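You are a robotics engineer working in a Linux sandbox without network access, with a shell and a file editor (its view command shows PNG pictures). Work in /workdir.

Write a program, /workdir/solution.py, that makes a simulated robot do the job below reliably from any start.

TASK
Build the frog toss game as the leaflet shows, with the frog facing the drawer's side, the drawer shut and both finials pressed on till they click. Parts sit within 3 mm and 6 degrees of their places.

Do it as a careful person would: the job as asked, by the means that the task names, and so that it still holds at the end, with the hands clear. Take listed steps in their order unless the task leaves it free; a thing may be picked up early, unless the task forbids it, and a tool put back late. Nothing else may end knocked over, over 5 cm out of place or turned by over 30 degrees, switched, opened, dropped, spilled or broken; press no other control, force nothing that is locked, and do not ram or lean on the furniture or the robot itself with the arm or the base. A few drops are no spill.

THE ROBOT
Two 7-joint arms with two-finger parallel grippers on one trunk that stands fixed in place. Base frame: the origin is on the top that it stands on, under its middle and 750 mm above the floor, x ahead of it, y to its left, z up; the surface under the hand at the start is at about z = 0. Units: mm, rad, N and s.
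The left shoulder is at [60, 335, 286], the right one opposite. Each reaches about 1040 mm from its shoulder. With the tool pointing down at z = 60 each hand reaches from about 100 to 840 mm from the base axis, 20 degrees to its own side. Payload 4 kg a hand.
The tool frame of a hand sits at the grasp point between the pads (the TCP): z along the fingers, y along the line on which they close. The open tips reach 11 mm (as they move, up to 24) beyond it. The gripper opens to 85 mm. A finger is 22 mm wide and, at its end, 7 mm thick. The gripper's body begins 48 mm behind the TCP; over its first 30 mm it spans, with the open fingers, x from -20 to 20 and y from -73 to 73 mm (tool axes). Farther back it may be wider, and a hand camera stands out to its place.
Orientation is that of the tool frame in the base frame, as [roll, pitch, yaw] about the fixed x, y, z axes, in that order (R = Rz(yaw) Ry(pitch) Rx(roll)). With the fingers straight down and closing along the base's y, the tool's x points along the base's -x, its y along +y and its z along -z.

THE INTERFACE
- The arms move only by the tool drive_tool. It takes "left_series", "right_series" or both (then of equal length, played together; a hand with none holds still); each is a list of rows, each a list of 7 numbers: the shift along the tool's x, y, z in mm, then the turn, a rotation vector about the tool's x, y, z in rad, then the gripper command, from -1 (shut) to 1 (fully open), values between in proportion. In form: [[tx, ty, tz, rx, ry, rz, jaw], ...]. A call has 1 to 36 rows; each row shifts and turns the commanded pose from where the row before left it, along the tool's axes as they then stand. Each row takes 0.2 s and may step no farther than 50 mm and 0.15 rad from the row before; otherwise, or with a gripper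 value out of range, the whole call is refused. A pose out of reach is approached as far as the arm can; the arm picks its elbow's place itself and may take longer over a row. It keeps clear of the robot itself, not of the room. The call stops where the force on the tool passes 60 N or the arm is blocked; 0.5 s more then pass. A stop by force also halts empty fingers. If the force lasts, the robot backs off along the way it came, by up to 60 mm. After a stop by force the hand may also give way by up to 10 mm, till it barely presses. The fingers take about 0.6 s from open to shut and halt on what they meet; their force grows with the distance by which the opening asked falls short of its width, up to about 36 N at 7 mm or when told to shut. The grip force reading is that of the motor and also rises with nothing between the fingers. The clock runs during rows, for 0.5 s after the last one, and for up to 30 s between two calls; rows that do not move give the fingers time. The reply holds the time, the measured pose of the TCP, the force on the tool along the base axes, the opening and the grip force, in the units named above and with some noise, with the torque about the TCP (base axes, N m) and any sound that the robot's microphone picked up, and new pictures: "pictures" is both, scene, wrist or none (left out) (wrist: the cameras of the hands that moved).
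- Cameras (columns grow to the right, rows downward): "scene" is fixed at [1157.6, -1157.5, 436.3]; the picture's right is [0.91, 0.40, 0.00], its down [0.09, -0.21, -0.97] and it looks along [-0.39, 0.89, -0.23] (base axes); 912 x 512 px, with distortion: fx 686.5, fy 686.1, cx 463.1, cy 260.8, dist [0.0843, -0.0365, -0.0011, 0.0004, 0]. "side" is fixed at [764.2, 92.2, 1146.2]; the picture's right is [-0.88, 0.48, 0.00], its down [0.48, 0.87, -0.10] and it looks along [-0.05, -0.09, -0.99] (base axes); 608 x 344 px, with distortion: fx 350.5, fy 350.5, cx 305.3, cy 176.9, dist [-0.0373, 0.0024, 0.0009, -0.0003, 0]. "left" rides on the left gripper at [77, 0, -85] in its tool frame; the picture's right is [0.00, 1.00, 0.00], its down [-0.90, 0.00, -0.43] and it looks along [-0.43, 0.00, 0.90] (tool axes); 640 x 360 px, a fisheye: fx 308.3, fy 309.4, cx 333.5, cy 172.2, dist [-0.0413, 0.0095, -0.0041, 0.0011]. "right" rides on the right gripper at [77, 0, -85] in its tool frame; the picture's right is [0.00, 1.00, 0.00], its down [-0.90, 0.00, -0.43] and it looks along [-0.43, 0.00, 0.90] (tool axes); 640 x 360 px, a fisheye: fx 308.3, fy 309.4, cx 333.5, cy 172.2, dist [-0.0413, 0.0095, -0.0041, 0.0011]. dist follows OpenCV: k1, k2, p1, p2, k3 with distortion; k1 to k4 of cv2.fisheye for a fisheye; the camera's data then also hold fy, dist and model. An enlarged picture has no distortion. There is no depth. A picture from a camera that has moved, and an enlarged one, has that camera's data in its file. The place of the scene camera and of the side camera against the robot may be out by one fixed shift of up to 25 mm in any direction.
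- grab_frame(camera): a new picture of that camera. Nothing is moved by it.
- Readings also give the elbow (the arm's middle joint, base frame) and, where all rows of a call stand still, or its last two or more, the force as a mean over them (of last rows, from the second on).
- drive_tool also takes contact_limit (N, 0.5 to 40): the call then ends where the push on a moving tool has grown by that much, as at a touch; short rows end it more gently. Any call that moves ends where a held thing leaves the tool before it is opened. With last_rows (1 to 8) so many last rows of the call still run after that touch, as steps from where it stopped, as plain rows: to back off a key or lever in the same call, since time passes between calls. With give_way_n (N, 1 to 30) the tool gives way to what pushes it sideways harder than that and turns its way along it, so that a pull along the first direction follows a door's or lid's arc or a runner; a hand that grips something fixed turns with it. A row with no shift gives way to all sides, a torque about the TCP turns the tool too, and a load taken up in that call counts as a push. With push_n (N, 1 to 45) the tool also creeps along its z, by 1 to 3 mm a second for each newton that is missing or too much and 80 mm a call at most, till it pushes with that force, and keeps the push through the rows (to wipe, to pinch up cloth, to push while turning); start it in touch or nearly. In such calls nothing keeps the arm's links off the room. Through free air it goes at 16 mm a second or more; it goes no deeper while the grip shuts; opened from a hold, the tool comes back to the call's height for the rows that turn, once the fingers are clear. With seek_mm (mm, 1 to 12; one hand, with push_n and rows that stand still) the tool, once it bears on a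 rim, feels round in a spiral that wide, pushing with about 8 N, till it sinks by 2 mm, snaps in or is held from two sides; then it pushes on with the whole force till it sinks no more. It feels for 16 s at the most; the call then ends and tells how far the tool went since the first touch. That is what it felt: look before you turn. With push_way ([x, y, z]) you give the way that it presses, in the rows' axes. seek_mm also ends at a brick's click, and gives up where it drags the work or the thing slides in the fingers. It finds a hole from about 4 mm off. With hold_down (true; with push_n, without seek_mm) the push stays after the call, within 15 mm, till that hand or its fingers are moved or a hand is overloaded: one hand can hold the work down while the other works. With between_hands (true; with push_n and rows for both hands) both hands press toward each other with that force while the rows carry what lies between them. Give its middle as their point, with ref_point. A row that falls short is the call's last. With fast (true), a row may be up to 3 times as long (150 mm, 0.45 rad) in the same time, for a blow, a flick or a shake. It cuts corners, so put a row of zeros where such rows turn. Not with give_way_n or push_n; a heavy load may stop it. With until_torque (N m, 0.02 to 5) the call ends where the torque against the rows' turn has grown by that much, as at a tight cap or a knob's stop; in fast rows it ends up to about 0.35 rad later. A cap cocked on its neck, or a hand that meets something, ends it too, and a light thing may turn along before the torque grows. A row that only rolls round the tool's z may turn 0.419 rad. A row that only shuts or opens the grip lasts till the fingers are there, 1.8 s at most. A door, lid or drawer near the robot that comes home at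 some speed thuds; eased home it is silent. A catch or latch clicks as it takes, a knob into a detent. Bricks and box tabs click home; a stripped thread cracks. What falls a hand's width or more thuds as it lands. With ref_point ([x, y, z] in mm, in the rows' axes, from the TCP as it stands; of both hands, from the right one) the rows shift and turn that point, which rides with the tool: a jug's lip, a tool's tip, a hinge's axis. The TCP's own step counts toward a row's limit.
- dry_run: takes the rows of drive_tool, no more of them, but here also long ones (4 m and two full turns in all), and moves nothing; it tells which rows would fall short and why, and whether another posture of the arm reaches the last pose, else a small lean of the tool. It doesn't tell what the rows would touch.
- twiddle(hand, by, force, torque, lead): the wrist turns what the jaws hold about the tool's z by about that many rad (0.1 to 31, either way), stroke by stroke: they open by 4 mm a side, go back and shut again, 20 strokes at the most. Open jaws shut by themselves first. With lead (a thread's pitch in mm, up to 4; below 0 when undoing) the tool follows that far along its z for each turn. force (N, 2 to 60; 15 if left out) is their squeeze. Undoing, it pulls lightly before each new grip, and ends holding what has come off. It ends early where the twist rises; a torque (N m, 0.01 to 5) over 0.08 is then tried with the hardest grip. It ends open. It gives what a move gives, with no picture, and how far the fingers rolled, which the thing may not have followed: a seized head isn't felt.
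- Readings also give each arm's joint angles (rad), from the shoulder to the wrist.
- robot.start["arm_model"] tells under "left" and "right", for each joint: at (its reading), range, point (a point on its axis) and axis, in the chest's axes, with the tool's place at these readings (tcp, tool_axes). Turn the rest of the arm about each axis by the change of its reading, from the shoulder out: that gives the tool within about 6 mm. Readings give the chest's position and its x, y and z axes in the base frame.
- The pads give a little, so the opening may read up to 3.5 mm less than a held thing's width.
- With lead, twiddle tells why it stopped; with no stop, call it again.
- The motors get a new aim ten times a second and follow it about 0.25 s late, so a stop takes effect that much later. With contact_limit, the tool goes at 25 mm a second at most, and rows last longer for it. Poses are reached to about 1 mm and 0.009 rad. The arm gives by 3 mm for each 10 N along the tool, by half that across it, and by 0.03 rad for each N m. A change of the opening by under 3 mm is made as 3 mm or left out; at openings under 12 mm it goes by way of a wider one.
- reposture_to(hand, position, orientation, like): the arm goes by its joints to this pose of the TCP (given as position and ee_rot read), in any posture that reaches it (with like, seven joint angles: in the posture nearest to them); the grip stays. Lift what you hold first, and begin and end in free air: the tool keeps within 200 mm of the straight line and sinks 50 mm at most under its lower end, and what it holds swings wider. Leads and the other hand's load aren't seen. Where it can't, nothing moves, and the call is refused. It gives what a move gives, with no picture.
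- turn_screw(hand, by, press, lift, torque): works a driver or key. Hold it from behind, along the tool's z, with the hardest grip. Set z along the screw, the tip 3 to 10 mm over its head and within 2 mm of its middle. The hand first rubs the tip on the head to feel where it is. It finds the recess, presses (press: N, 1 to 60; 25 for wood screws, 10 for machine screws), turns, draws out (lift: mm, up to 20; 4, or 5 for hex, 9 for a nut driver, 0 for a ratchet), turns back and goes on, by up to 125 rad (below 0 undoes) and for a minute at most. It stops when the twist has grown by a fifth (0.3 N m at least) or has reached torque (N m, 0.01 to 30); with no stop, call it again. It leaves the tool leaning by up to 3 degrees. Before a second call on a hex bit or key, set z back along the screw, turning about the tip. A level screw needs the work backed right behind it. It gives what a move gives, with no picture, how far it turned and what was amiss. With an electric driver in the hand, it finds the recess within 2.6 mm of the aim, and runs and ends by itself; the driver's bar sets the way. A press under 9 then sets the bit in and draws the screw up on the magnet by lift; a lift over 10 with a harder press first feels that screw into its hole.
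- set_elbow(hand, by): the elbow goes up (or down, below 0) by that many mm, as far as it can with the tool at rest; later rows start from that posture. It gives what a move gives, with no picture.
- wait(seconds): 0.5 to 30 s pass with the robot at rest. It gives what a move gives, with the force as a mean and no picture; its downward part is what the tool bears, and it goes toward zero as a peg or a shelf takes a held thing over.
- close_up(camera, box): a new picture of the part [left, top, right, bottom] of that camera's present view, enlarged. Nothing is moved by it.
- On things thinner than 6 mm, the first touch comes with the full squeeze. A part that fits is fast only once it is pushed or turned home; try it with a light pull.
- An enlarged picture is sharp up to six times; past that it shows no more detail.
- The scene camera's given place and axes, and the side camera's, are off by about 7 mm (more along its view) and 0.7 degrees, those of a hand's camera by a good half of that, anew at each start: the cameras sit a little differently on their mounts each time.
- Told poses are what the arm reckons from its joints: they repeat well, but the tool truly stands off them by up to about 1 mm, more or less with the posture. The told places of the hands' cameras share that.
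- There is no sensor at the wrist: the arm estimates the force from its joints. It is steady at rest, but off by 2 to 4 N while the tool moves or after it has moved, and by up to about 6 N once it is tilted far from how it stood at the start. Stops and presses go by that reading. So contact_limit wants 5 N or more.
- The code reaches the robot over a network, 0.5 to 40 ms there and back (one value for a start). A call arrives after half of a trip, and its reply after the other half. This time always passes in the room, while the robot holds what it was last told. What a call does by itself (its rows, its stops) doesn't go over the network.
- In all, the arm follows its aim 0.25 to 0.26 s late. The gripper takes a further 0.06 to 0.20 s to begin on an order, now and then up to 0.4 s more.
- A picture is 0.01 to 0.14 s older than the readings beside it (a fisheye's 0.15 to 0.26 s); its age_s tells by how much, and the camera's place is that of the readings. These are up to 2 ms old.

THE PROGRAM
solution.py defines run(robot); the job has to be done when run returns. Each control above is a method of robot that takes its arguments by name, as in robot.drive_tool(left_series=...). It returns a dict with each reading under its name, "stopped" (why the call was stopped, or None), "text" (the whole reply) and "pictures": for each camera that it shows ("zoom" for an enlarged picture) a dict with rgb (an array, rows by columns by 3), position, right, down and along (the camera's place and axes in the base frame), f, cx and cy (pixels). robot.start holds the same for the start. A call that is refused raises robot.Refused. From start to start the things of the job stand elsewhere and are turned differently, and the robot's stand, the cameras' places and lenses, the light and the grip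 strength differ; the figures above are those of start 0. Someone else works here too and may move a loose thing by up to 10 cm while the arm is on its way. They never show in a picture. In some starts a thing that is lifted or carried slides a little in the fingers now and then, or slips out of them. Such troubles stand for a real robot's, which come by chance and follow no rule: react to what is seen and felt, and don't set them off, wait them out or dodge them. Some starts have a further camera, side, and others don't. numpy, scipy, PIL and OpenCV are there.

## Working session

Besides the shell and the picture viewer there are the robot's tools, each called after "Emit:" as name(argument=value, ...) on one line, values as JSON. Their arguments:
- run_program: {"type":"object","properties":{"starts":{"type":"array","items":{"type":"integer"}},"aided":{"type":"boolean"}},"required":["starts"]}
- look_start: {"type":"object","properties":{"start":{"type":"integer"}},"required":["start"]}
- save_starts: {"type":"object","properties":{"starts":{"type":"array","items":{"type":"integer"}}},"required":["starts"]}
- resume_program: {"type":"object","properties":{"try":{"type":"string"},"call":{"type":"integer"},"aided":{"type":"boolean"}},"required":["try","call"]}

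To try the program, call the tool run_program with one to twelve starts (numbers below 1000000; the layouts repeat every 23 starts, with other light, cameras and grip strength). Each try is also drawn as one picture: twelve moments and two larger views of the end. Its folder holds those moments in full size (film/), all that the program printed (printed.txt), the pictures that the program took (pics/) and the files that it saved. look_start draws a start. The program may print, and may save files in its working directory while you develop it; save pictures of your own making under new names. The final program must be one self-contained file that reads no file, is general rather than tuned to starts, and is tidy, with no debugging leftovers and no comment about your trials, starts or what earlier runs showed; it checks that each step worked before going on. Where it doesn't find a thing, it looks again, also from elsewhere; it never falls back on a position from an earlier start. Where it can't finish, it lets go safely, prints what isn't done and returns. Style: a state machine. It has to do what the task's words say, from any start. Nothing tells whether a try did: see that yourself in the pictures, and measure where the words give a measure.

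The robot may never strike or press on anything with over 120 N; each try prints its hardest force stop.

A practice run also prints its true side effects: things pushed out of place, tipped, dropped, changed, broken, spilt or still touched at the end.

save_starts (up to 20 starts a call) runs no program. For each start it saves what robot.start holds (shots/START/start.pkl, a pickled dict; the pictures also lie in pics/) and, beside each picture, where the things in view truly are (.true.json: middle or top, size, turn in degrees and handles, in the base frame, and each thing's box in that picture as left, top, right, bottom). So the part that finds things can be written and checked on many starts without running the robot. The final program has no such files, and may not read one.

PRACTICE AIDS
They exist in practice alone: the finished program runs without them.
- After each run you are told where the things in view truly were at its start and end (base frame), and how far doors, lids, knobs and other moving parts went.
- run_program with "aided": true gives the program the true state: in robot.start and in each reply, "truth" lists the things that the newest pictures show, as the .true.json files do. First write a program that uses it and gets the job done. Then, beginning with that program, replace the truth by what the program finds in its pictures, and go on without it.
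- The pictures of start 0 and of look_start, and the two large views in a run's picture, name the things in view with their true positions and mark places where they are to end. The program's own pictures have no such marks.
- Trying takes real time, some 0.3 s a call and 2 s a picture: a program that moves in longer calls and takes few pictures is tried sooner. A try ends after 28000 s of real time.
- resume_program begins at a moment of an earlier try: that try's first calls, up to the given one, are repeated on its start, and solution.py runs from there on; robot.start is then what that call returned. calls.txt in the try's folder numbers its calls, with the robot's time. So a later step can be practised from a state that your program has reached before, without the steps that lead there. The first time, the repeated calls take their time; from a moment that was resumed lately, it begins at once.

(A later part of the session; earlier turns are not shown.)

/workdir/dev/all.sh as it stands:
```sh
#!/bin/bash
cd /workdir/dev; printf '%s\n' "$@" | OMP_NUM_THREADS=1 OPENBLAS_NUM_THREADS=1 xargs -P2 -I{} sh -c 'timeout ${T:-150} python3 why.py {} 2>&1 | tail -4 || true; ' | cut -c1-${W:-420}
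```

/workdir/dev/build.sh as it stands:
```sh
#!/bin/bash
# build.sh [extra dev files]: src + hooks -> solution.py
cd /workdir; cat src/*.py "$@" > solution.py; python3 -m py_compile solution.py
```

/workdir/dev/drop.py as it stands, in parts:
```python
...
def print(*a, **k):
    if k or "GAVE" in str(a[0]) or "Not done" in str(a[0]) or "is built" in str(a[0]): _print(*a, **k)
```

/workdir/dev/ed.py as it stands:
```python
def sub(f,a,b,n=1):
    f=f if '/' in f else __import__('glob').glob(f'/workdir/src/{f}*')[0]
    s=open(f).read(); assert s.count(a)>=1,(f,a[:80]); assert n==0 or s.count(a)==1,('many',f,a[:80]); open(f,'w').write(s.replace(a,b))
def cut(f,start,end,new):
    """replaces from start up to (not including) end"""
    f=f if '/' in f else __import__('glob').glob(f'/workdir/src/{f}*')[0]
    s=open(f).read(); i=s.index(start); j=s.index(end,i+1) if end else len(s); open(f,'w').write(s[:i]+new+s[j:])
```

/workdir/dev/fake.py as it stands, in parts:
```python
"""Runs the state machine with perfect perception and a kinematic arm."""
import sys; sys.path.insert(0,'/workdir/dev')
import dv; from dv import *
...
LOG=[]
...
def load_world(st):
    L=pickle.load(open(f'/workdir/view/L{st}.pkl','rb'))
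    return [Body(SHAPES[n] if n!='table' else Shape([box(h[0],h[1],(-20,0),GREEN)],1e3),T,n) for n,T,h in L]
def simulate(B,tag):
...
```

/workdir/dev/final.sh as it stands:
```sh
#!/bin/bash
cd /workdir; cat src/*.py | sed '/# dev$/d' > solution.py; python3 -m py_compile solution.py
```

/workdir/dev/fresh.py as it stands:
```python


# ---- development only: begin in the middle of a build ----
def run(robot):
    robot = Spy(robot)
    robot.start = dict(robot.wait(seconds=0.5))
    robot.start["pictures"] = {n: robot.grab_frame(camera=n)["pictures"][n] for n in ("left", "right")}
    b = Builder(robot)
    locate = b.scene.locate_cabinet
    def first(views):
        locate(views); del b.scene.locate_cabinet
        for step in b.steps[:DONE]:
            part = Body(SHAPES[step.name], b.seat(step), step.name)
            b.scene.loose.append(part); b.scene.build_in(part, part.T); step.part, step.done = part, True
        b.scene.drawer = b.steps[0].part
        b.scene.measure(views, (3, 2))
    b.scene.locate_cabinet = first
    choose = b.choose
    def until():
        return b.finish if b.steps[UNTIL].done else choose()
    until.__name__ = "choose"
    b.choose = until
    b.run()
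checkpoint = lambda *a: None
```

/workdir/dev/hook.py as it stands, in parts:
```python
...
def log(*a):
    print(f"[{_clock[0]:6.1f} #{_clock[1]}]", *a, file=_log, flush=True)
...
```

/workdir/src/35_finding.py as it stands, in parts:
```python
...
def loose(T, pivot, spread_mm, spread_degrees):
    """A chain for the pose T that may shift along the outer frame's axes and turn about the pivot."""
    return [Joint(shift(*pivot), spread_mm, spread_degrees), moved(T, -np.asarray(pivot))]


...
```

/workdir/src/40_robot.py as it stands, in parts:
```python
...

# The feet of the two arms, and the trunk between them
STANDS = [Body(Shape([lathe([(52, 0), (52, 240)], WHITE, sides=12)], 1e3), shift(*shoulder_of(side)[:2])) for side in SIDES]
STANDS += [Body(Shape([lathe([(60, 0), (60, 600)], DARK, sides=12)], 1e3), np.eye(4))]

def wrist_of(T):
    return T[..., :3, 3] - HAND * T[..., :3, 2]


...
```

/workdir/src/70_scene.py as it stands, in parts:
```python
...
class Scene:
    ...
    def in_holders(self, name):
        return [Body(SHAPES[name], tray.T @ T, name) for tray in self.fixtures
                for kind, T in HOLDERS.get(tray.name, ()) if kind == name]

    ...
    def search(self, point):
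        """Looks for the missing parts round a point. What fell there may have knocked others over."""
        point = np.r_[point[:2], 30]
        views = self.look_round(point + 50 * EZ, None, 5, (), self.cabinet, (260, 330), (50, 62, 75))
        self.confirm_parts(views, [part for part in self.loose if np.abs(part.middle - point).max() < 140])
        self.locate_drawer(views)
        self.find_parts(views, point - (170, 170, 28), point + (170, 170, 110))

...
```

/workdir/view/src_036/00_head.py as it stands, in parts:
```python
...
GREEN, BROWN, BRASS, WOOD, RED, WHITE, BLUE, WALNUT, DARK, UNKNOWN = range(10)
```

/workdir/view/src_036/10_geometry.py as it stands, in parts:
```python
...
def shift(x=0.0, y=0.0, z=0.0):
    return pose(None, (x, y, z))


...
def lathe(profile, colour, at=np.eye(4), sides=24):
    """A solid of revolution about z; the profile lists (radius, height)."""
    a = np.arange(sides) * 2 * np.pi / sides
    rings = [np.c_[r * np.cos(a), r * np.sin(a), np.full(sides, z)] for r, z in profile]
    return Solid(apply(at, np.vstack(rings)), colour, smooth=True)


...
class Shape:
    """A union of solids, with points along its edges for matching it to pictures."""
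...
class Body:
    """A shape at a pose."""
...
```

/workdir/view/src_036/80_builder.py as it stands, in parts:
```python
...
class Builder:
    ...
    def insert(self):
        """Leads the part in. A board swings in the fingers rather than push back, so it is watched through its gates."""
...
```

```bash
cd /workdir && python3 - <<'E'
import sys; sys.path.insert(0,'/workdir/dev')
from ed import *
sub('40','(52, 240)','(52, 200)')
E
cd dev && cat > t49.py <<'E'
import fake; from fake import *
keep=list(STANDS); STANDS[:]=[keep[int(k)] for k in sys.argv[1]]
simulate(load_world('15'),'15 stands '+sys.argv[1])
for l in LOG:
    if l.startswith(("plan ('left', 'back","plan ('right', 'back","hand over")): print('   ',l[:150])
E
(OMP_NUM_THREADS=1 timeout 500 python3 t49.py 01 > /tmp/a.txt 2>&1 &) ; OMP_NUM_THREADS=1 timeout 500 python3 t49.py 2; sleep 5; cat /tmp/a.txt; sed -n '/^def presentations/,/^def free_spots\|^def can_take\|^def easiest/p' ../src/60_grasps.py | head -60
```

```text
== 15 stands 2: cab [431. -53.],15 -> [410. -90.],140 rows 3410 dry 85 cpu 220 rests [] nowatch 0 ['hold_up/back board 72s', 'hand_over/back board 19s', 'hold_up/back board 73s', 'hand_over/back board 17s']
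      back board: the back board is hard to turn over x1 | The game is built. x1 | raise x1
    plan ('left', 'back board', array([-50.,   0.,  98.]), np.float64(6.0), 23, 23, 'lean', 30, 30) 4.62 585 1
    plan ('right', 'back board', array([102.5,   0. ,  98. ]), np.float64(6.0), 15, 23, 'lean', 20, 20) 16.29 2402 1
    plan ('right', 'back board', array([102.5,   0. ,  98. ]), np.float64(6.0), 15, 23, 'lean', 20, 20) 16.29 2402 1
    hand over False 1
    plan ('left', 'back board', array([-102.5,    0. ,   53. ]), np.float64(6.0), 23, 23, 'lean', 10, 10) 13.5 2636 1
    plan ('left', 'back board', array([-102.5,    0. ,   53. ]), np.float64(6.0), 23, 23, 'lean', 10, 10) 13.5 2636 1
    hand over False 1
    plan ('right', 'back board', array([102.5,   0. ,  53. ]), np.float64(6.0), 23, 23, 'lean', 20, 20) 14.2 2646 3
    plan ('right', 'back board', array([102.5,   0. ,  53. ]), np.float64(6.0), 23, 23, 'lean', 20, 20) 14.2 2646 3
    hand over False 1
    plan ('left', 'back board', array([ 0.,  0., 98.]), np.float64(6.0), 23, 23, 'lean', 10, 0) 3.53 392 1
    plan ('left', 'back board', array([ 0.,  0., 98.]), np.float64(6.0), 23, 23, 'lean', 10, 0) 3.53 392 1
    hand over True 1
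== 15 stands 01: cab [431. -53.],15 -> [410. -90.],140 rows 3170 dry 74 cpu 23 rests [] nowatch 0 []
      The game is built. x1 | raise x2
    plan ('left', 'back board', array([-50.,   0.,  98.]), np.float64(6.0), 23, 23, 'lean', 30, 30) 4.62 585 1
    plan ('right', 'back board', array([30.,  0., 98.]), np.float64(6.0), 23, 23, 'lean', 30, 40) 5.02 1289 1
    plan ('right', 'back board', array([30.,  0., 98.]), np.float64(6.0), 23, 23, 'lean', 30, 40) 5.02 1289 1
    hand over True 1
def presentations(giver, taker, goals, came_from):
    """Poses for a hand that holds up a board, so that the other can take it (to one of the goals, if any), the best first."""
    board, grasps = giver.load, grasps_of(giver.load.name)
    costs = building_costs(taker, grasps, goals, came_from) if goals else np.where(grasps.costs > 10, 0, np.inf)
    for back in (0, 80, 160, HAND):     # the hands have to stay apart all along
        apart_by = np.linalg.norm(apply(giver.grip, grasps.tools[:, :3] @ (0, 0, -back, 1)) + back * EZ, axis=1)
        costs[apart_by < 55 + 0.75 * back] = np.inf
    usable = np.flatnonzero(np.isfinite(costs) & (grasps.widths == BOARD))
    usable = [k for k in usable[::len(usable) // 150 + 1] if grasps.fits(k)]
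    poses = np.array([shift(x, y, 320) @ turn(EZ, swing) @ turn(EX, -giver.side * lean) @ turn(EZ, roll) @ DOWN
                      @ shift(*-apply(giver.grip, board.shape.middle)) for x in (420, 520) for y in (0, -90, 90)
                      for swing in (0, -35, 35) for lean in (20, 40, 55, 70) for roll in range(0, 360, 30)])

    def effort(arm, tools, width):
        crowding = np.maximum(200 - arm.side * wrist_of(tools)[:, 1], 0) / 30
        return awkwardness(arm.side, tools, width) + crowding

    holding = effort(giver, poses, giver.width)
    poses, holding = poses[np.isfinite(holding)], holding[np.isfinite(holding)]
    total = holding + [(costs[usable] + effort(taker, T @ giver.grip @ grasps.tools[usable], BOARD)).min(initial=np.inf) for T in poses]
    return poses[np.argsort(total)[:np.isfinite(total).sum()]]


def takeover_plan(arm, board, other_tool, other_width, goals, bodies, came_from):
    """A plan to take a board from the other hand, well away from that hand, and on to one of the goals.
    With no goals, it is taken so that it can be handed back by its upper edge."""
    bodies = bodies + [Body(gripper(int(other_width)).shape, other_tool @ shift(*offset)) for offset in corners(20, 20, 0)[::2]]
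    bodies.append(Body(Shape([lathe([(100, -HAND - 45), (100, -140)], UNKNOWN)], 1e3), other_tool))
    if goals:
        return best_plan([arm], [board], [(goal, 0) for goal in goals], bodies, came_from, True)
    upper_edge = Body(Shape([box(board.shape.high[0] - 25, 3, (10, 160), UNKNOWN)], 1e3), board.T)
    return best_plan([arm], [board], [(board.T, 0)], bodies + [upper_edge], 0 * EZ, False)


def easiest_touch(arms, part, options, bodies):
```

```bash
cd /workdir && python3 - <<'E'
import sys; sys.path.insert(0,'/workdir/dev')
from ed import *
cut('40','# The feet of the two arms','def wrist_of(T):','''# The feet of the two arms and of the trunk between them
STANDS = [Body(Shape([lathe([(radius, 0), (radius, height)], colour, sides=12)], 1e3), shift(x, y))
          for x, y, radius, height, colour in ((60, 330, 52, 200, WHITE), (60, -330, 52, 200, WHITE), (0, 0, 60, 130, DARK))]


''')
E
cd dev; OMP_NUM_THREADS=1 timeout 300 python3 t49.py 012; cd ..; T=250 timeout 480 dev/all.sh 2 1 16 11 | cut -c1-170
```

```text
== 15 stands 012: cab [431. -53.],15 -> [410. -90.],140 rows 3170 dry 74 cpu 22 rests [] nowatch 0 []
      The game is built. x1 | raise x2
    plan ('left', 'back board', array([-50.,   0.,  98.]), np.float64(6.0), 23, 23, 'lean', 30, 30) 4.62 585 1
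    plan ('right', 'back board', array([30.,  0., 98.]), np.float64(6.0), 23, 23, 'lean', 30, 40) 5.02 1289 1
    plan ('right', 'back board', array([30.,  0., 98.]), np.float64(6.0), 23, 23, 'lean', 30, 40) 5.02 1289 1
    hand over True 1
== 2: cab [461.  22.],10 -> [450.  10.],-20 rows 3024 dry 73 cpu 40 rests [] nowatch 0 []
      The game is built. x1 | raise x3
== 1: cab [457. -10.],148 -> [440. -10.],-10 rows 3238 dry 76 cpu 42 rests ['short post'] nowatch 0 []
      The game is built. x1 | raise x5
== 16: cab [428. -39.],79 -> [428. -39.],79 rows 2826 dry 63 cpu 34 rests [] nowatch 0 []
      The game is built. x1
== 11: cab [536. -17.],86 -> [490.  10.],90 rows 2917 dry 69 cpu 34 rests [] nowatch 0 []
      The game is built. x1
```

```bash
cd /workdir && cat > /tmp/x.py <<'E'

DONE, UNTIL = 9, 9
_survey = Builder.survey
def survey(self):
    nxt = _survey(self)
    Builder.survey = _survey
    scene = self.scene
    for part in [p for p in scene.loose if p.name == "back board"]: scene.loose.remove(part)
    part = scene.in_holders("back board")[0]
    log("now the search")
    scene.search(part.middle)
    print("search found", [(p.name, p.middle) for p in scene.loose if p.name == "back board"], [a.joints for a in scene.arms])
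    return nxt
Builder.survey = survey
E
dev/build.sh dev/hook.py dev/fresh.py /tmp/x.py
```

```text
(no output)
```

Emit:
resume_program(try="036_start406", call=465)

```text
start 406: the program ran to its end; ended at 916 s after 155 calls; force stops 0; side effects: none; picture: runs/041_start406/film.png
truly, at the start (base frame, mm): frog game cabinet middle [431.0, -54.0, 48.0], turned 15.0 degrees; short post middle [213.0, 125.0, 38.0], turned -135.0 degrees; short post middle [305.0, 171.0, 38.0], turned 88.0 degrees; tall post middle [373.0, 192.0, 77.0], turned 133.0 degrees; tall post middle [420.0, 236.0, 77.0], turned 133.0 degrees; back board middle [222.0, 318.0, 61.0], turned -137.0 degrees; front rail middle [250.0, 287.0, 23.0], turned -137.0 degrees; side fence middle [305.0, 280.0, 58.0], turned -137.0 degrees; side fence middle [333.0, 249.0, 58.0], turned -137.0 degrees; brass bridge middle [605.0, -132.0, 27.0], turned 76.0 degrees; brass bridge middle [795.0, -96.0, 27.0], turned 77.0 degrees; brass frog middle [718.0, -92.0, 40.0], turned 136.0 degrees; paddle wheel middle [706.0, -176.0, 30.0], turned 136.0 degrees; token drawer middle [640.0, -328.0, 30.0], turned 142.0 degrees; finial middle [847.0, -159.0, 20.0], turned 79.0 degrees; finial middle [763.0, -216.0, 20.0], turned -116.0 degrees
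truly, at the end (base frame, mm): frog game cabinet middle [409.0, -91.0, 48.0], turned 140.0 degrees; short post middle [550.0, -103.0, 83.0], turned 141.0 degrees; short post middle [372.0, 46.0, 83.0], turned -130.0 degrees; tall post middle [446.0, -227.0, 120.0], turned 50.0 degrees; tall post middle [268.0, -78.0, 120.0], turned -40.0 degrees; back board middle [357.0, -152.0, 121.0], turned 140.0 degrees; front rail middle [250.0, 287.0, 23.0], turned -137.0 degrees; side fence middle [305.0, 280.0, 58.0], turned -137.0 degrees; side fence middle [333.0, 249.0, 58.0], turned -137.0 degrees; brass bridge middle [481.0, -104.0, 82.0], turned -40.0 degrees; brass bridge middle [383.0, -22.0, 82.0], turned -39.0 degrees; brass frog middle [387.0, -116.0, 88.0], turned 141.0 degrees; paddle wheel middle [435.0, -60.0, 88.0], turned 140.0 degrees; token drawer middle [432.0, -63.0, 32.0], turned 140.0 degrees; finial middle [846.0, -159.0, 20.0], turned 79.0 degrees; finial middle [763.0, -216.0, 20.0], turned -116.0 degrees
search found [('back board', array([231.68, 327.37,  62.41]))] [array([ 0.11,  0.38,  0.64,  1.99, -0.31,  1.16,  1.86]), array([ 0.32,  0.81,  0.17,  1.36, -0.25,  0.51,  0.22])]
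back board: the back board didn't go in
Not done: front rail, side fence, side fence, finial, finial
```

```bash
cd /workdir && dev/final.sh && python3 dev/unused.py; grep -nE " log\(| snap\(|# dev|Spy|checkpoint|open\(|pickle|truth" solution.py; wc -l solution.py; md5sum solution.py; cp solution.py view/solution_042.py; rm -rf view/src_042; cp -r src view/src_042; diff view/solution_036.py solution.py
```

```text
longest line 146
2937 solution.py
e87a864f4c06c7dfc339dcd948b5cca9  solution.py
1036a1037,1041
> def along_slot(part):
>     """Where a board may stand after it has fallen back into its slot."""
>     return [part.T @ shift(x=mm) for mm in (-24, -12, 12, 24) if part.name in BOARDS]
> 
> 
1112a1118,1122
> # The feet of the two arms and of the trunk between them
> STANDS = [Body(Shape([lathe([(radius, 0), (radius, height)], colour, sides=12)], 1e3), shift(x, y))
>           for x, y, radius, height, colour in ((60, 330, 52, 200, WHITE), (60, -330, 52, 200, WHITE), (0, 0, 60, 130, DARK))]
> 
> 
1124c1134,1135
<     margin in rad that the joints have left. The upper arm has to lean forward, or the shoulder may turn over."""
---
>     margin in rad that the joints have left. The upper arm has to lean forward, or the shoulder may turn over,
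>     and the wrist mustn't get behind the shoulder, or the arm may wind itself round it."""
1142c1153
<                      2.9 - np.abs(q[..., 6]), (upper[..., 2] - 20) / 100, forward - 0.13], axis=0)
---
>                      2.9 - np.abs(q[..., 6]), (upper[..., 2] - 20) / 100, forward - 0.13, (line[..., 0] + 120) / 100], axis=0)
2002c2013
<         return ([self.cabinet] if self.cabinet else []) + list(self.built) + self.fixtures + self.loose
---
>         return ([self.cabinet] if self.cabinet else []) + list(self.built) + self.fixtures + self.loose + STANDS
2054c2065
<         for making_room in (other, arm, other):
---
>         for make_room, hand in ((self.park, other), (self.park, arm), (self.park, other), (self.change_posture, arm)):
2056c2067
<                 self.park(making_room)
---
>                 make_room(hand)
2062a2074
>         self.untwist(arm)
2066d2077
<         """A twisted arm goes up into free air and takes its usual posture."""
2068,2071c2079,2090
<             parked = overhead(arm.side, *PARKED)
<             self.travel(arm, self.space(arm).route(parked) or self.space(arm).route(pose(arm.aim[:3, :3], parked[:3, 3]), MARGINS))
<             if arm.T[2, 3] > PARKED[2] - 10:
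<                 arm.reposture(parked)
---
>             self.change_posture(arm)
> 
>     def change_posture(self, arm):
>         """The hand goes up into free air by any way that the joints allow, and there the arm takes its usual posture."""
>         space, parked = self.space(arm), overhead(arm.side, *PARKED)
>         for T in (parked, pose(arm.aim[:3, :3], parked[:3, 3]), space.raised(arm.aim, max(PARKED[2], arm.aim[2, 3]))):
>             legs = space.route(T, MARGINS)
>             if legs is not None:
>                 self.travel(arm, legs)
>                 with contextlib.suppress(self.robot.Refused):
>                     arm.reposture(parked)
>                 return
2269,2270c2288,2289
<                 guesses = hull.poses(name, 10) + [part.T for part in self.in_holders(name)
<                                                   if np.linalg.norm(part.middle - lump.middle) < 25]
---
>                 in_holders = [part for part in self.in_holders(name) if np.linalg.norm(part.middle - lump.middle) < max(25, lump.size / 3)]
>                 guesses = hull.poses(name, 10) + [T for part in in_holders for T in (part.T, *along_slot(part))]
2293c2312
<         found, share = recognise(views, part.name, [near, *spins(part), *guesses], self.scenery)
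---
>         found, share = recognise(views, part.name, [near, *spins(part), *along_slot(part), *guesses], self.scenery)
```

Emit:
run_program(starts=[500,501,502,503,504,505,506,507,508,509,510,511])

```text
start 500: the program ran to its end; ended at 944 s after 615 calls; force stops 0; side effects: none; picture: runs/042_start500/film.png
truly, at the start (base frame, mm): frog game cabinet middle [496.0, 56.0, 48.0], turned -163.0 degrees; short post middle [450.0, 369.0, 38.0], turned 65.0 degrees; short post middle [577.0, 271.0, 23.0], turned 140.0 degrees; tall post middle [593.0, 240.0, 77.0], turned 87.0 degrees; tall post middle [657.0, 237.0, 77.0], turned 87.0 degrees; back board middle [578.0, 436.0, 61.0], turned 177.0 degrees; front rail middle [576.0, 394.0, 23.0], turned 177.0 degrees; side fence middle [608.0, 350.0, 58.0], turned 177.0 degrees; side fence middle [606.0, 308.0, 58.0], turned 177.0 degrees; brass bridge middle [632.0, -391.0, 27.0], turned -147.0 degrees; brass bridge middle [627.0, -267.0, 34.0], turned 92.0 degrees; brass frog middle [704.0, -219.0, 30.0], turned -38.0 degrees; paddle wheel middle [561.0, -233.0, 30.0], turned 92.0 degrees; token drawer middle [452.0, -267.0, 30.0], turned 92.0 degrees; finial middle [576.0, -386.0, 20.0], turned -102.0 degrees; finial middle [661.0, -297.0, 20.0], turned 90.0 degrees
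truly, at the end (base frame, mm): frog game cabinet middle [450.0, 19.0, 48.0], turned -10.0 degrees; short post middle [322.0, -41.0, 83.0], turned -10.0 degrees; short post middle [550.0, -81.0, 83.0], turned 81.0 degrees; tall post middle [579.0, 78.0, 120.0], turned 171.0 degrees; tall post middle [350.0, 119.0, 120.0], turned -99.0 degrees; back board middle [465.0, 99.0, 121.0], turned -10.0 degrees; front rail middle [436.0, -61.0, 83.0], turned 170.0 degrees; side fence middle [564.0, -2.0, 118.0], turned 80.0 degrees; side fence middle [337.0, 39.0, 118.0], turned 80.0 degrees; brass bridge middle [507.0, -28.0, 82.0], turned 169.0 degrees; brass bridge middle [381.0, -5.0, 82.0], turned -11.0 degrees; brass frog middle [456.0, 51.0, 88.0], turned -10.0 degrees; paddle wheel middle [444.0, -21.0, 88.0], turned -10.0 degrees; token drawer middle [444.0, -16.0, 32.0], turned -10.0 degrees; finial middle [350.0, 119.0, 190.0], turned -123.0 degrees; finial middle [579.0, 78.0, 190.0], turned 71.0 degrees
The game is built.

start 501: the program ran to its end; ended at 1226 s after 762 calls; force stops 0; side effects: none; picture: runs/042_start501/film.png
truly, at the start (base frame, mm): frog game cabinet middle [565.0, 12.0, 48.0], turned 8.0 degrees; short post middle [464.0, 296.0, 38.0], turned -142.0 degrees; short post middle [671.0, 164.0, 30.0], turned -96.0 degrees; tall post middle [630.0, 207.0, 77.0], turned 94.0 degrees; tall post middle [695.0, 211.0, 77.0], turned 94.0 degrees; back board middle [592.0, 399.0, 61.0], turned -176.0 degrees; front rail middle [595.0, 357.0, 23.0], turned -176.0 degrees; side fence middle [632.0, 318.0, 58.0], turned -176.0 degrees; side fence middle [635.0, 276.0, 58.0], turned -176.0 degrees; brass bridge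 middle [681.0, -399.0, 14.0], turned 77.0 degrees; brass bridge middle [713.0, -259.0, 10.0], turned -36.0 degrees; brass frog middle [604.0, -219.0, 38.0], turned 77.0 degrees; paddle wheel middle [578.0, -312.0, 30.0], turned 96.0 degrees; token drawer middle [472.0, -354.0, 30.0], turned 96.0 degrees; finial middle [638.0, -447.0, 20.0], turned 173.0 degrees; finial middle [689.0, -319.0, 20.0], turned -151.0 degrees
truly, at the end (base frame, mm): frog game cabinet middle [450.0, 30.0, 48.0], turned 0.0 degrees; short post middle [565.0, -51.0, 83.0], turned 89.0 degrees; short post middle [334.0, -51.0, 83.0], turned 0.0 degrees; tall post middle [334.0, 112.0, 120.0], turned -90.0 degrees; tall post middle [566.0, 111.0, 120.0], turned 180.0 degrees; back board middle [451.0, 111.0, 121.0], turned 0.0 degrees; front rail middle [450.0, -51.0, 83.0], turned 180.0 degrees; side fence middle [566.0, 29.0, 118.0], turned 90.0 degrees; side fence middle [333.0, 30.0, 118.0], turned 90.0 degrees; brass bridge middle [514.0, -6.0, 82.0], turned -1.0 degrees; brass bridge middle [386.0, -6.0, 82.0], turned 179.0 degrees; brass frog middle [450.0, 63.0, 88.0], turned 1.0 degrees; paddle wheel middle [449.0, -9.0, 88.0], turned 180.0 degrees; token drawer middle [449.0, -5.0, 32.0], turned 0.0 degrees; finial middle [566.0, 111.0, 190.0], turned 138.0 degrees; finial middle [334.0, 112.0, 190.0], turned -28.0 degrees
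short post: the short post didn't go in
short post: the left hand has no clear way
The game is built.

start 502: the program ran to its end; ended at 1240 s after 828 calls; force stops 0; side effects: none; picture: runs/042_start502/film.png
truly, at the start (base frame, mm): frog game cabinet middle [579.0, 13.0, 48.0], turned -96.0 degrees; short post middle [444.0, 322.0, 38.0], turned 3.0 degrees; short post middle [538.0, 222.0, 40.0], turned 88.0 degrees; tall post middle [603.0, 220.0, 77.0], turned 88.0 degrees; tall post middle [668.0, 217.0, 77.0], turned 88.0 degrees; back board middle [585.0, 415.0, 61.0], turned 178.0 degrees; front rail middle [584.0, 373.0, 23.0], turned 178.0 degrees; side fence middle [617.0, 330.0, 58.0], turned 178.0 degrees; side fence middle [615.0, 288.0, 58.0], turned 178.0 degrees; brass bridge middle [646.0, -419.0, 27.0], turned -87.0 degrees; brass bridge middle [720.0, -352.0, 27.0], turned -2.0 degrees; brass frog middle [761.0, -244.0, 17.0], turned -89.0 degrees; paddle wheel middle [588.0, -274.0, 30.0], turned 92.0 degrees; token drawer middle [480.0, -308.0, 30.0], turned 92.0 degrees; finial middle [566.0, -456.0, 11.0], turned -176.0 degrees; finial middle [591.0, -354.0, 20.0], turned 92.0 degrees
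truly, at the end (base frame, mm): frog game cabinet middle [470.0, 29.0, 48.0], turned -10.0 degrees; short post middle [570.0, -70.0, 83.0], turned 81.0 degrees; short post middle [342.0, -31.0, 83.0], turned -10.0 degrees; tall post middle [598.0, 90.0, 120.0], turned 170.0 degrees; tall post middle [369.0, 129.0, 120.0], turned -100.0 degrees; back board middle [484.0, 110.0, 121.0], turned -10.0 degrees; front rail middle [456.0, -51.0, 83.0], turned 170.0 degrees; side fence middle [584.0, 10.0, 118.0], turned 80.0 degrees; side fence middle [356.0, 48.0, 118.0], turned 80.0 degrees; brass bridge middle [527.0, -17.0, 82.0], turned 170.0 degrees; brass bridge middle [400.0, 4.0, 82.0], turned -10.0 degrees; brass frog middle [475.0, 62.0, 88.0], turned -9.0 degrees; paddle wheel middle [464.0, -10.0, 88.0], turned -10.0 degrees; token drawer middle [464.0, -6.0, 32.0], turned -10.0 degrees; finial middle [598.0, 90.0, 190.0], turned -68.0 degrees; finial middle [369.0, 129.0, 190.0], turned 48.0 degrees
drawer: the cabinet didn't get to its place: stopped in row 19 (left hand): the held thing left the tool; the commanded pose is now the measured one
drawer: the cabinet slipped out of the fingers
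bridge: the bridge didn't come up: stopped in row 7 (right hand): the held thing left the tool; the commanded pose is now the measured one
bridge: the bridge slipped out of the fingers
short post: the left arm was stopped on its way: stopped in row 11 (left hand): the held thing left the tool; the commanded pose is now the measured one
short post: the short post slipped out of the fingers
back board: the back board didn't go in
back board: the back board didn't go in
back board: the back board didn't go in
side fence: the left arm was stopped on its way: stopped in row 5 (left hand): the held thing left the tool; the commanded pose is now the measured one
side fence: the side fence slipped out of the fingers
The game is built.

start 503: the program ran to its end; ended at 1090 s after 697 calls; force stops 0; side effects: none; picture: runs/042_start503/film.png
truly, at the start (base frame, mm): frog game cabinet middle [485.0, 51.0, 48.0], turned 167.0 degrees; short post middle [461.0, 231.0, 38.0], turned -157.0 degrees; short post middle [573.0, 172.0, 11.0], turned -151.0 degrees; tall post middle [638.0, 258.0, 77.0], turned 91.0 degrees; tall post middle [703.0, 258.0, 77.0], turned 91.0 degrees; back board middle [612.0, 453.0, 61.0], turned -179.0 degrees; front rail middle [612.0, 411.0, 23.0], turned -179.0 degrees; side fence middle [647.0, 369.0, 58.0], turned -179.0 degrees; side fence middle [648.0, 327.0, 58.0], turned -179.0 degrees; brass bridge middle [715.0, -343.0, 27.0], turned -10.0 degrees; brass bridge middle [638.0, -303.0, 31.0], turned -156.0 degrees; brass frog middle [662.0, -103.0, 27.0], turned 176.0 degrees; paddle wheel middle [614.0, -231.0, 30.0], turned 88.0 degrees; token drawer middle [485.0, -309.0, 30.0], turned 87.0 degrees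; finial middle [610.0, -366.0, 20.0], turned 88.0 degrees; finial middle [470.0, -166.0, 20.0], turned -178.0 degrees
truly, at the end (base frame, mm): frog game cabinet middle [470.0, 21.0, 48.0], turned 0.0 degrees; short post middle [354.0, -60.0, 83.0], turned 0.0 degrees; short post middle [586.0, -60.0, 83.0], turned 90.0 degrees; tall post middle [354.0, 102.0, 120.0], turned -90.0 degrees; tall post middle [586.0, 102.0, 120.0], turned -180.0 degrees; back board middle [470.0, 102.0, 121.0], turned 0.0 degrees; front rail middle [470.0, -61.0, 83.0], turned 180.0 degrees; side fence middle [354.0, 21.0, 118.0], turned 90.0 degrees; side fence middle [586.0, 21.0, 118.0], turned 90.0 degrees; brass bridge middle [534.0, -15.0, 82.0], turned 0.0 degrees; brass bridge middle [406.0, -15.0, 82.0], turned 180.0 degrees; brass frog middle [470.0, 54.0, 88.0], turned 0.0 degrees; paddle wheel middle [470.0, -19.0, 88.0], turned -180.0 degrees; token drawer middle [470.0, -15.0, 32.0], turned 0.0 degrees; finial middle [586.0, 102.0, 190.0], turned 40.0 degrees; finial middle [354.0, 102.0, 190.0], turned 40.0 degrees
The game is built.

start 504: the program ran to its end; ended at 1105 s after 742 calls; force stops 0; side effects: none; picture: runs/042_start504/film.png
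truly, at the start (base frame, mm): frog game cabinet middle [474.0, 4.0, 48.0], turned -179.0 degrees; short post middle [408.0, 348.0, 38.0], turned -94.0 degrees; short post middle [611.0, 434.0, 30.0], turned 76.0 degrees; tall post middle [563.0, 209.0, 77.0], turned 86.0 degrees; tall post middle [628.0, 204.0, 77.0], turned 86.0 degrees; back board middle [552.0, 405.0, 61.0], turned 176.0 degrees; front rail middle [549.0, 363.0, 23.0], turned 176.0 degrees; side fence middle [581.0, 319.0, 58.0], turned 176.0 degrees; side fence middle [578.0, 277.0, 58.0], turned 176.0 degrees; brass bridge middle [630.0, -369.0, 27.0], turned -176.0 degrees; brass bridge middle [599.0, -254.0, 24.0], turned 9.0 degrees; brass frog middle [526.0, -183.0, 38.0], turned 28.0 degrees; paddle wheel middle [509.0, -287.0, 30.0], turned 101.0 degrees; token drawer middle [407.0, -337.0, 30.0], turned 101.0 degrees; finial middle [651.0, -448.0, 12.0], turned -177.0 degrees; finial middle [603.0, -227.0, 20.0], turned 41.0 degrees
truly, at the end (base frame, mm): frog game cabinet middle [439.0, 11.0, 48.0], turned 71.0 degrees; short post middle [554.0, 93.0, 83.0], turned 160.0 degrees; short post middle [477.0, -125.0, 83.0], turned 71.0 degrees; tall post middle [401.0, 148.0, 120.0], turned -110.0 degrees; tall post middle [324.0, -71.0, 120.0], turned -19.0 degrees; back board middle [363.0, 38.0, 121.0], turned 71.0 degrees; front rail middle [515.0, -16.0, 83.0], turned 71.0 degrees; side fence middle [478.0, 120.0, 118.0], turned 160.0 degrees; side fence middle [401.0, -98.0, 118.0], turned 160.0 degrees; brass bridge middle [452.0, -61.0, 82.0], turned -109.0 degrees; brass bridge middle [494.0, 59.0, 82.0], turned 71.0 degrees; brass frog middle [408.0, 22.0, 88.0], turned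 70.0 degrees; paddle wheel middle [477.0, -2.0, 88.0], turned -109.0 degrees; token drawer middle [473.0, -1.0, 32.0], turned 71.0 degrees; finial middle [401.0, 148.0, 190.0], turned -2.0 degrees; finial middle [324.0, -71.0, 190.0], turned 98.0 degrees
drawer: the cabinet didn't get to its place: stopped in row 7 (left hand): the held thing left the tool; the commanded pose is now the measured one
drawer: the cabinet slipped out of the fingers
bridge: the bridge didn't go in
side fence: the left arm was stopped on its way: stopped in row 12 (left hand): the held thing left the tool; the commanded pose is now the measured one
side fence: the side fence slipped out of the fingers
The game is built.

start 505: the program ran to its end; ended at 1303 s after 871 calls; force stops 0; side effects: none; picture: runs/042_start505/film.png
truly, at the start (base frame, mm): frog game cabinet middle [597.0, -45.0, 48.0], turned 83.0 degrees; short post middle [419.0, 143.0, 38.0], turned 81.0 degrees; short post middle [553.0, 384.0, 30.0], turned -92.0 degrees; tall post middle [579.0, 161.0, 77.0], turned 87.0 degrees; tall post middle [644.0, 157.0, 77.0], turned 87.0 degrees; back board middle [563.0, 357.0, 61.0], turned 177.0 degrees; front rail middle [561.0, 315.0, 23.0], turned 177.0 degrees; side fence middle [594.0, 271.0, 58.0], turned 177.0 degrees; side fence middle [592.0, 229.0, 58.0], turned 177.0 degrees; brass bridge middle [659.0, -415.0, 27.0], turned 166.0 degrees; brass bridge middle [647.0, -347.0, 27.0], turned 137.0 degrees; brass frog middle [572.0, -276.0, 40.0], turned 101.0 degrees; paddle wheel middle [515.0, -338.0, 30.0], turned 101.0 degrees; token drawer middle [412.0, -389.0, 30.0], turned 101.0 degrees; finial middle [553.0, -209.0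, 11.0], turned -162.0 degrees; finial middle [593.0, -359.0, 20.0], turned 20.0 degrees
truly, at the end (base frame, mm): frog game cabinet middle [428.0, -39.0, 48.0], turned 80.0 degrees; short post middle [487.0, -167.0, 83.0], turned 80.0 degrees; short post middle [528.0, 61.0, 83.0], turned 169.0 degrees; tall post middle [369.0, 91.0, 120.0], turned -100.0 degrees; tall post middle [328.0, -138.0, 120.0], turned -9.0 degrees; back board middle [348.0, -23.0, 121.0], turned 80.0 degrees; front rail middle [507.0, -53.0, 83.0], turned -100.0 degrees; side fence middle [449.0, 76.0, 118.0], turned 170.0 degrees; side fence middle [408.0, -153.0, 118.0], turned 170.0 degrees; brass bridge middle [475.0, 18.0, 82.0], turned -100.0 degrees; brass bridge middle [452.0, -108.0, 82.0], turned -101.0 degrees; brass frog middle [396.0, -33.0, 88.0], turned 79.0 degrees; paddle wheel middle [468.0, -45.0, 88.0], turned -100.0 degrees; token drawer middle [463.0, -45.0, 32.0], turned 80.0 degrees; finial middle [369.0, 91.0, 190.0], turned -135.0 degrees; finial middle [328.0, -138.0, 190.0], turned -60.0 degrees
drawer: the cabinet didn't get to its place: stopped in row 9 (left hand): the held thing left the tool; the commanded pose is now the measured one
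drawer: the cabinet slipped out of the fingers
wheel: the right arm was stopped on its way: stopped in row 5 (right hand): the held thing left the tool; the commanded pose is now the measured one
wheel: the wheel slipped out of the fingers
front rail: the front rail didn't come up: stopped in row 7 (left hand): the held thing left the tool; the commanded pose is now the measured one
front rail: the front rail slipped out of the fingers
front rail: the left arm was stopped on its way: stopped in row 11 (left hand): the held thing left the tool; the commanded pose is now the measured one
front rail: the front rail slipped out of the fingers
front rail: the other hand can't take the front rail
The game is built.

start 506: the program ran to its end; ended at 902 s after 607 calls; force stops 0; side effects: none; picture: runs/042_start506/film.png
truly, at the start (base frame, mm): frog game cabinet middle [558.0, 54.0, 48.0], turned 105.0 degrees; short post middle [510.0, 260.0, 40.0], turned 90.0 degrees; short post middle [515.0, 301.0, 38.0], turned 5.0 degrees; tall post middle [635.0, 260.0, 77.0], turned 90.0 degrees; tall post middle [700.0, 260.0, 77.0], turned 90.0 degrees; back board middle [610.0, 455.0, 61.0], turned 180.0 degrees; front rail middle [610.0, 413.0, 23.0], turned 180.0 degrees; side fence middle [645.0, 371.0, 58.0], turned 180.0 degrees; side fence middle [645.0, 329.0, 58.0], turned 180.0 degrees; brass bridge middle [728.0, -381.0, 27.0], turned -81.0 degrees; brass bridge middle [686.0, -226.0, 31.0], turned 155.0 degrees; brass frog middle [683.0, -173.0, 40.0], turned 88.0 degrees; paddle wheel middle [613.0, -221.0, 30.0], turned 88.0 degrees; token drawer middle [502.0, -247.0, 30.0], turned 88.0 degrees; finial middle [597.0, -396.0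, 12.0], turned -4.0 degrees; finial middle [611.0, -301.0, 20.0], turned 88.0 degrees
truly, at the end (base frame, mm): frog game cabinet middle [489.0, 70.0, 48.0], turned -10.0 degrees; short post middle [361.0, 10.0, 83.0], turned -10.0 degrees; short post middle [590.0, -30.0, 83.0], turned 80.0 degrees; tall post middle [617.0, 131.0, 120.0], turned 170.0 degrees; tall post middle [389.0, 170.0, 120.0], turned -100.0 degrees; back board middle [504.0, 151.0, 121.0], turned -10.0 degrees; front rail middle [475.0, -10.0, 83.0], turned 170.0 degrees; side fence middle [604.0, 51.0, 118.0], turned 80.0 degrees; side fence middle [375.0, 90.0, 118.0], turned 80.0 degrees; brass bridge middle [546.0, 24.0, 82.0], turned -10.0 degrees; brass bridge middle [420.0, 46.0, 82.0], turned 170.0 degrees; brass frog middle [494.0, 103.0, 88.0], turned -10.0 degrees; paddle wheel middle [483.0, 31.0, 88.0], turned -10.0 degrees; token drawer middle [484.0, 35.0, 32.0], turned -10.0 degrees; finial middle [617.0, 131.0, 190.0], turned 172.0 degrees; finial middle [389.0, 170.0, 190.0], turned -99.0 degrees
short post: the short post isn't where it was
The game is built.

start 507: the program ran to its end; ended at 1000 s after 674 calls; force stops 0; side effects: none; picture: runs/042_start507/film.png
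truly, at the start (base frame, mm): frog game cabinet middle [457.0, -11.0, 48.0], turned 148.0 degrees; short post middle [427.0, 305.0, 38.0], turned 135.0 degrees; short post middle [560.0, 119.0, 11.0], turned 52.0 degrees; tall post middle [584.0, 208.0, 77.0], turned 85.0 degrees; tall post middle [649.0, 202.0, 77.0], turned 85.0 degrees; back board middle [577.0, 404.0, 61.0], turned 175.0 degrees; front rail middle [573.0, 363.0, 23.0], turned 175.0 degrees; side fence middle [604.0, 318.0, 58.0], turned 175.0 degrees; side fence middle [601.0, 276.0, 58.0], turned 175.0 degrees; brass bridge middle [587.0, -375.0, 31.0], turned -30.0 degrees; brass bridge middle [688.0, -274.0, 23.0], turned 98.0 degrees; brass frog middle [633.0, -225.0, 40.0], turned 90.0 degrees; paddle wheel middle [564.0, -275.0, 30.0], turned 90.0 degrees; token drawer middle [454.0, -305.0, 30.0], turned 90.0 degrees; finial middle [677.0, -446.0, 12.0], turned -18.0 degrees; finial middle [665.0, -335.0, 20.0], turned 41.0 degrees
truly, at the end (base frame, mm): frog game cabinet middle [442.0, -8.0, 48.0], turned -10.0 degrees; short post middle [314.0, -67.0, 83.0], turned -12.0 degrees; short post middle [542.0, -109.0, 83.0], turned 80.0 degrees; tall post middle [571.0, 51.0, 120.0], turned 170.0 degrees; tall post middle [343.0, 93.0, 120.0], turned -100.0 degrees; back board middle [457.0, 72.0, 121.0], turned -10.0 degrees; front rail middle [428.0, -88.0, 83.0], turned 170.0 degrees; side fence middle [556.0, -30.0, 118.0], turned 80.0 degrees; side fence middle [329.0, 13.0, 118.0], turned 80.0 degrees; brass bridge middle [373.0, -32.0, 82.0], turned -10.0 degrees; brass bridge middle [499.0, -55.0, 82.0], turned 169.0 degrees; brass frog middle [448.0, 24.0, 88.0], turned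 -10.0 degrees; paddle wheel middle [435.0, -47.0, 88.0], turned -11.0 degrees; token drawer middle [436.0, -43.0, 32.0], turned -10.0 degrees; finial middle [343.0, 93.0, 190.0], turned 2.0 degrees; finial middle [571.0, 51.0, 190.0], turned 3.0 degrees
The game is built.

start 508: the program ran to its end; ended at 1065 s after 735 calls; force stops 0; side effects: none; picture: runs/042_start508/film.png
truly, at the start (base frame, mm): frog game cabinet middle [461.0, 22.0, 48.0], turned 10.0 degrees; short post middle [441.0, 352.0, 38.0], turned 83.0 degrees; short post middle [480.0, 284.0, 38.0], turned -78.0 degrees; tall post middle [575.0, 225.0, 77.0], turned 90.0 degrees; tall post middle [640.0, 224.0, 77.0], turned 90.0 degrees; back board middle [552.0, 420.0, 61.0], turned 180.0 degrees; front rail middle [552.0, 378.0, 23.0], turned 180.0 degrees; side fence middle [586.0, 336.0, 58.0], turned 180.0 degrees; side fence middle [586.0, 294.0, 58.0], turned 180.0 degrees; brass bridge middle [644.0, -415.0, 27.0], turned 133.0 degrees; brass bridge middle [635.0, -332.0, 31.0], turned -67.0 degrees; brass frog middle [631.0, -196.0, 37.0], turned 17.0 degrees; paddle wheel middle [529.0, -271.0, 30.0], turned 88.0 degrees; token drawer middle [418.0, -297.0, 30.0], turned 88.0 degrees; finial middle [586.0, -432.0, 20.0], turned -162.0 degrees; finial middle [634.0, -281.0, 20.0], turned 85.0 degrees
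truly, at the end (base frame, mm): frog game cabinet middle [450.0, 10.0, 48.0], turned -20.0 degrees; short post middle [313.0, -27.0, 83.0], turned -20.0 degrees; short post middle [532.0, -106.0, 83.0], turned 70.0 degrees; tall post middle [368.0, 126.0, 120.0], turned -110.0 degrees; tall post middle [587.0, 46.0, 120.0], turned 160.0 degrees; back board middle [477.0, 86.0, 121.0], turned -20.0 degrees; front rail middle [422.0, -67.0, 83.0], turned 160.0 degrees; side fence middle [560.0, -31.0, 118.0], turned 70.0 degrees; side fence middle [340.0, 49.0, 118.0], turned 70.0 degrees; brass bridge middle [377.0, -2.0, 82.0], turned 160.0 degrees; brass bridge middle [498.0, -46.0, 82.0], turned 160.0 degrees; brass frog middle [461.0, 41.0, 88.0], turned -20.0 degrees; paddle wheel middle [436.0, -28.0, 88.0], turned -20.0 degrees; token drawer middle [439.0, -24.0, 32.0], turned -20.0 degrees; finial middle [587.0, 46.0, 190.0], turned -86.0 degrees; finial middle [368.0, 126.0, 190.0], turned -159.0 degrees
bridge: the right arm was stopped on its way: stopped in row 6 (right hand): the held thing left the tool; the commanded pose is now the measured one
bridge: the bridge slipped out of the fingers
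The game is built.

start 509: the program ran to its end; ended at 1041 s after 686 calls; force stops 0; side effects: none; picture: runs/042_start509/film.png
truly, at the start (base frame, mm): frog game cabinet middle [597.0, 57.0, 48.0], turned -14.0 degrees; short post middle [469.0, 283.0, 38.0], turned -175.0 degrees; short post middle [581.0, 476.0, 30.0], turned -52.0 degrees; tall post middle [601.0, 248.0, 77.0], turned 87.0 degrees; tall post middle [666.0, 244.0, 77.0], turned 87.0 degrees; back board middle [586.0, 444.0, 61.0], turned 177.0 degrees; front rail middle [584.0, 402.0, 23.0], turned 177.0 degrees; side fence middle [617.0, 358.0, 58.0], turned 177.0 degrees; side fence middle [614.0, 316.0, 58.0], turned 177.0 degrees; brass bridge middle [693.0, -393.0, 27.0], turned 66.0 degrees; brass bridge middle [672.0, -254.0, 34.0], turned 90.0 degrees; brass frog middle [749.0, -180.0, 30.0], turned -27.0 degrees; paddle wheel middle [607.0, -219.0, 30.0], turned 90.0 degrees; token drawer middle [497.0, -248.0, 30.0], turned 90.0 degrees; finial middle [598.0, -397.0, 12.0], turned 107.0 degrees; finial middle [715.0, -244.0, 20.0], turned -104.0 degrees
truly, at the end (base frame, mm): frog game cabinet middle [490.0, 70.0, 48.0], turned -10.0 degrees; short post middle [361.0, 10.0, 83.0], turned -10.0 degrees; short post middle [590.0, -30.0, 83.0], turned 79.0 degrees; tall post middle [619.0, 129.0, 120.0], turned 170.0 degrees; tall post middle [390.0, 170.0, 120.0], turned -99.0 degrees; back board middle [504.0, 150.0, 121.0], turned -10.0 degrees; front rail middle [475.0, -10.0, 83.0], turned 170.0 degrees; side fence middle [604.0, 49.0, 118.0], turned 80.0 degrees; side fence middle [376.0, 89.0, 118.0], turned 80.0 degrees; brass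 bridge middle [547.0, 23.0, 82.0], turned -10.0 degrees; brass bridge middle [421.0, 45.0, 82.0], turned -11.0 degrees; brass frog middle [495.0, 102.0, 88.0], turned -11.0 degrees; paddle wheel middle [482.0, 31.0, 88.0], turned 170.0 degrees; token drawer middle [483.0, 35.0, 32.0], turned -10.0 degrees; finial middle [390.0, 170.0, 190.0], turned -113.0 degrees; finial middle [619.0, 129.0, 190.0], turned 0.0 degrees
finial: the finial didn't go in
finial: the finial didn't go in
The game is built.

start 510: the program ran to its end; ended at 905 s after 603 calls; force stops 0; side effects: none; picture: runs/042_start510/film.png
truly, at the start (base frame, mm): frog game cabinet middle [553.0, 59.0, 48.0], turned 177.0 degrees; short post middle [356.0, 345.0, 38.0], turned -76.0 degrees; short post middle [480.0, 466.0, 30.0], turned 90.0 degrees; tall post middle [540.0, 238.0, 77.0], turned 88.0 degrees; tall post middle [605.0, 236.0, 77.0], turned 88.0 degrees; back board middle [521.0, 433.0, 61.0], turned 178.0 degrees; front rail middle [519.0, 391.0, 23.0], turned 178.0 degrees; side fence middle [553.0, 348.0, 58.0], turned 178.0 degrees; side fence middle [552.0, 306.0, 58.0], turned 178.0 degrees; brass bridge middle [665.0, -397.0, 27.0], turned -63.0 degrees; brass bridge middle [685.0, -281.0, 27.0], turned -117.0 degrees; brass frog middle [559.0, -139.0, 37.0], turned -59.0 degrees; paddle wheel middle [564.0, -225.0, 30.0], turned 90.0 degrees; token drawer middle [411.0, -204.0, 30.0], turned 86.0 degrees; finial middle [577.0, -398.0, 12.0], turned -157.0 degrees; finial middle [565.0, -305.0, 20.0], turned 90.0 degrees
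truly, at the end (base frame, mm): frog game cabinet middle [419.0, 61.0, 48.0], turned 90.0 degrees; short post middle [501.0, 176.0, 83.0], turned 180.0 degrees; short post middle [500.0, -55.0, 83.0], turned 90.0 degrees; tall post middle [338.0, -55.0, 120.0], turned 0.0 degrees; tall post middle [339.0, 177.0, 120.0], turned -90.0 degrees; back board middle [339.0, 61.0, 121.0], turned 90.0 degrees; front rail middle [501.0, 61.0, 83.0], turned 90.0 degrees; side fence middle [420.0, -55.0, 118.0], turned 180.0 degrees; side fence middle [421.0, 177.0, 118.0], turned 179.0 degrees; brass bridge middle [456.0, 125.0, 82.0], turned 90.0 degrees; brass bridge middle [455.0, -3.0, 82.0], turned -90.0 degrees; brass frog middle [386.0, 61.0, 88.0], turned 90.0 degrees; paddle wheel middle [459.0, 61.0, 88.0], turned 90.0 degrees; token drawer middle [455.0, 61.0, 32.0], turned 90.0 degrees; finial middle [339.0, 177.0, 190.0], turned -117.0 degrees; finial middle [338.0, -55.0, 190.0], turned 38.0 degrees
The game is built.

start 511: the program ran to its end; ended at 890 s after 583 calls; force stops 0; side effects: none; picture: runs/042_start511/film.png
truly, at the start (base frame, mm): frog game cabinet middle [562.0, -90.0, 48.0], turned -13.0 degrees; short post middle [489.0, 78.0, 38.0], turned -103.0 degrees; short post middle [656.0, 67.0, 30.0], turned 176.0 degrees; tall post middle [633.0, 112.0, 77.0], turned 95.0 degrees; tall post middle [697.0, 117.0, 77.0], turned 95.0 degrees; back board middle [591.0, 304.0, 61.0], turned -175.0 degrees; front rail middle [595.0, 262.0, 23.0], turned -175.0 degrees; side fence middle [633.0, 223.0, 58.0], turned -175.0 degrees; side fence middle [637.0, 181.0, 58.0], turned -175.0 degrees; brass bridge middle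 [660.0, -463.0, 31.0], turned -11.0 degrees; brass bridge middle [666.0, -405.0, 34.0], turned 88.0 degrees; brass frog middle [741.0, -357.0, 30.0], turned -113.0 degrees; paddle wheel middle [602.0, -368.0, 30.0], turned 88.0 degrees; token drawer middle [491.0, -394.0, 30.0], turned 88.0 degrees; finial middle [642.0, -546.0, 12.0], turned 179.0 degrees; finial middle [599.0, -448.0, 20.0], turned 88.0 degrees
truly, at the end (base frame, mm): frog game cabinet middle [419.0, -90.0, 48.0], turned 80.0 degrees; short post middle [478.0, -219.0, 83.0], turned 80.0 degrees; short post middle [519.0, 10.0, 83.0], turned 170.0 degrees; tall post middle [319.0, -190.0, 120.0], turned -10.0 degrees; tall post middle [360.0, 39.0, 120.0], turned -100.0 degrees; back board middle [339.0, -76.0, 121.0], turned 80.0 degrees; front rail middle [499.0, -104.0, 83.0], turned 80.0 degrees; side fence middle [439.0, 24.0, 118.0], turned 170.0 degrees; side fence middle [398.0, -205.0, 118.0], turned 170.0 degrees; brass bridge middle [466.0, -33.0, 82.0], turned 80.0 degrees; brass bridge middle [443.0, -159.0, 82.0], turned -100.0 degrees; brass frog middle [386.0, -84.0, 88.0], turned 80.0 degrees; paddle wheel middle [458.0, -97.0, 88.0], turned -100.0 degrees; token drawer middle [454.0, -96.0, 32.0], turned 80.0 degrees; finial middle [360.0, 39.0, 190.0], turned -37.0 degrees; finial middle [319.0, -190.0, 190.0], turned 163.0 degrees
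The game is built.
```

```bash
cd /workdir; md5sum solution.py
```

```text
e87a864f4c06c7dfc339dcd948b5cca9  solution.py
```

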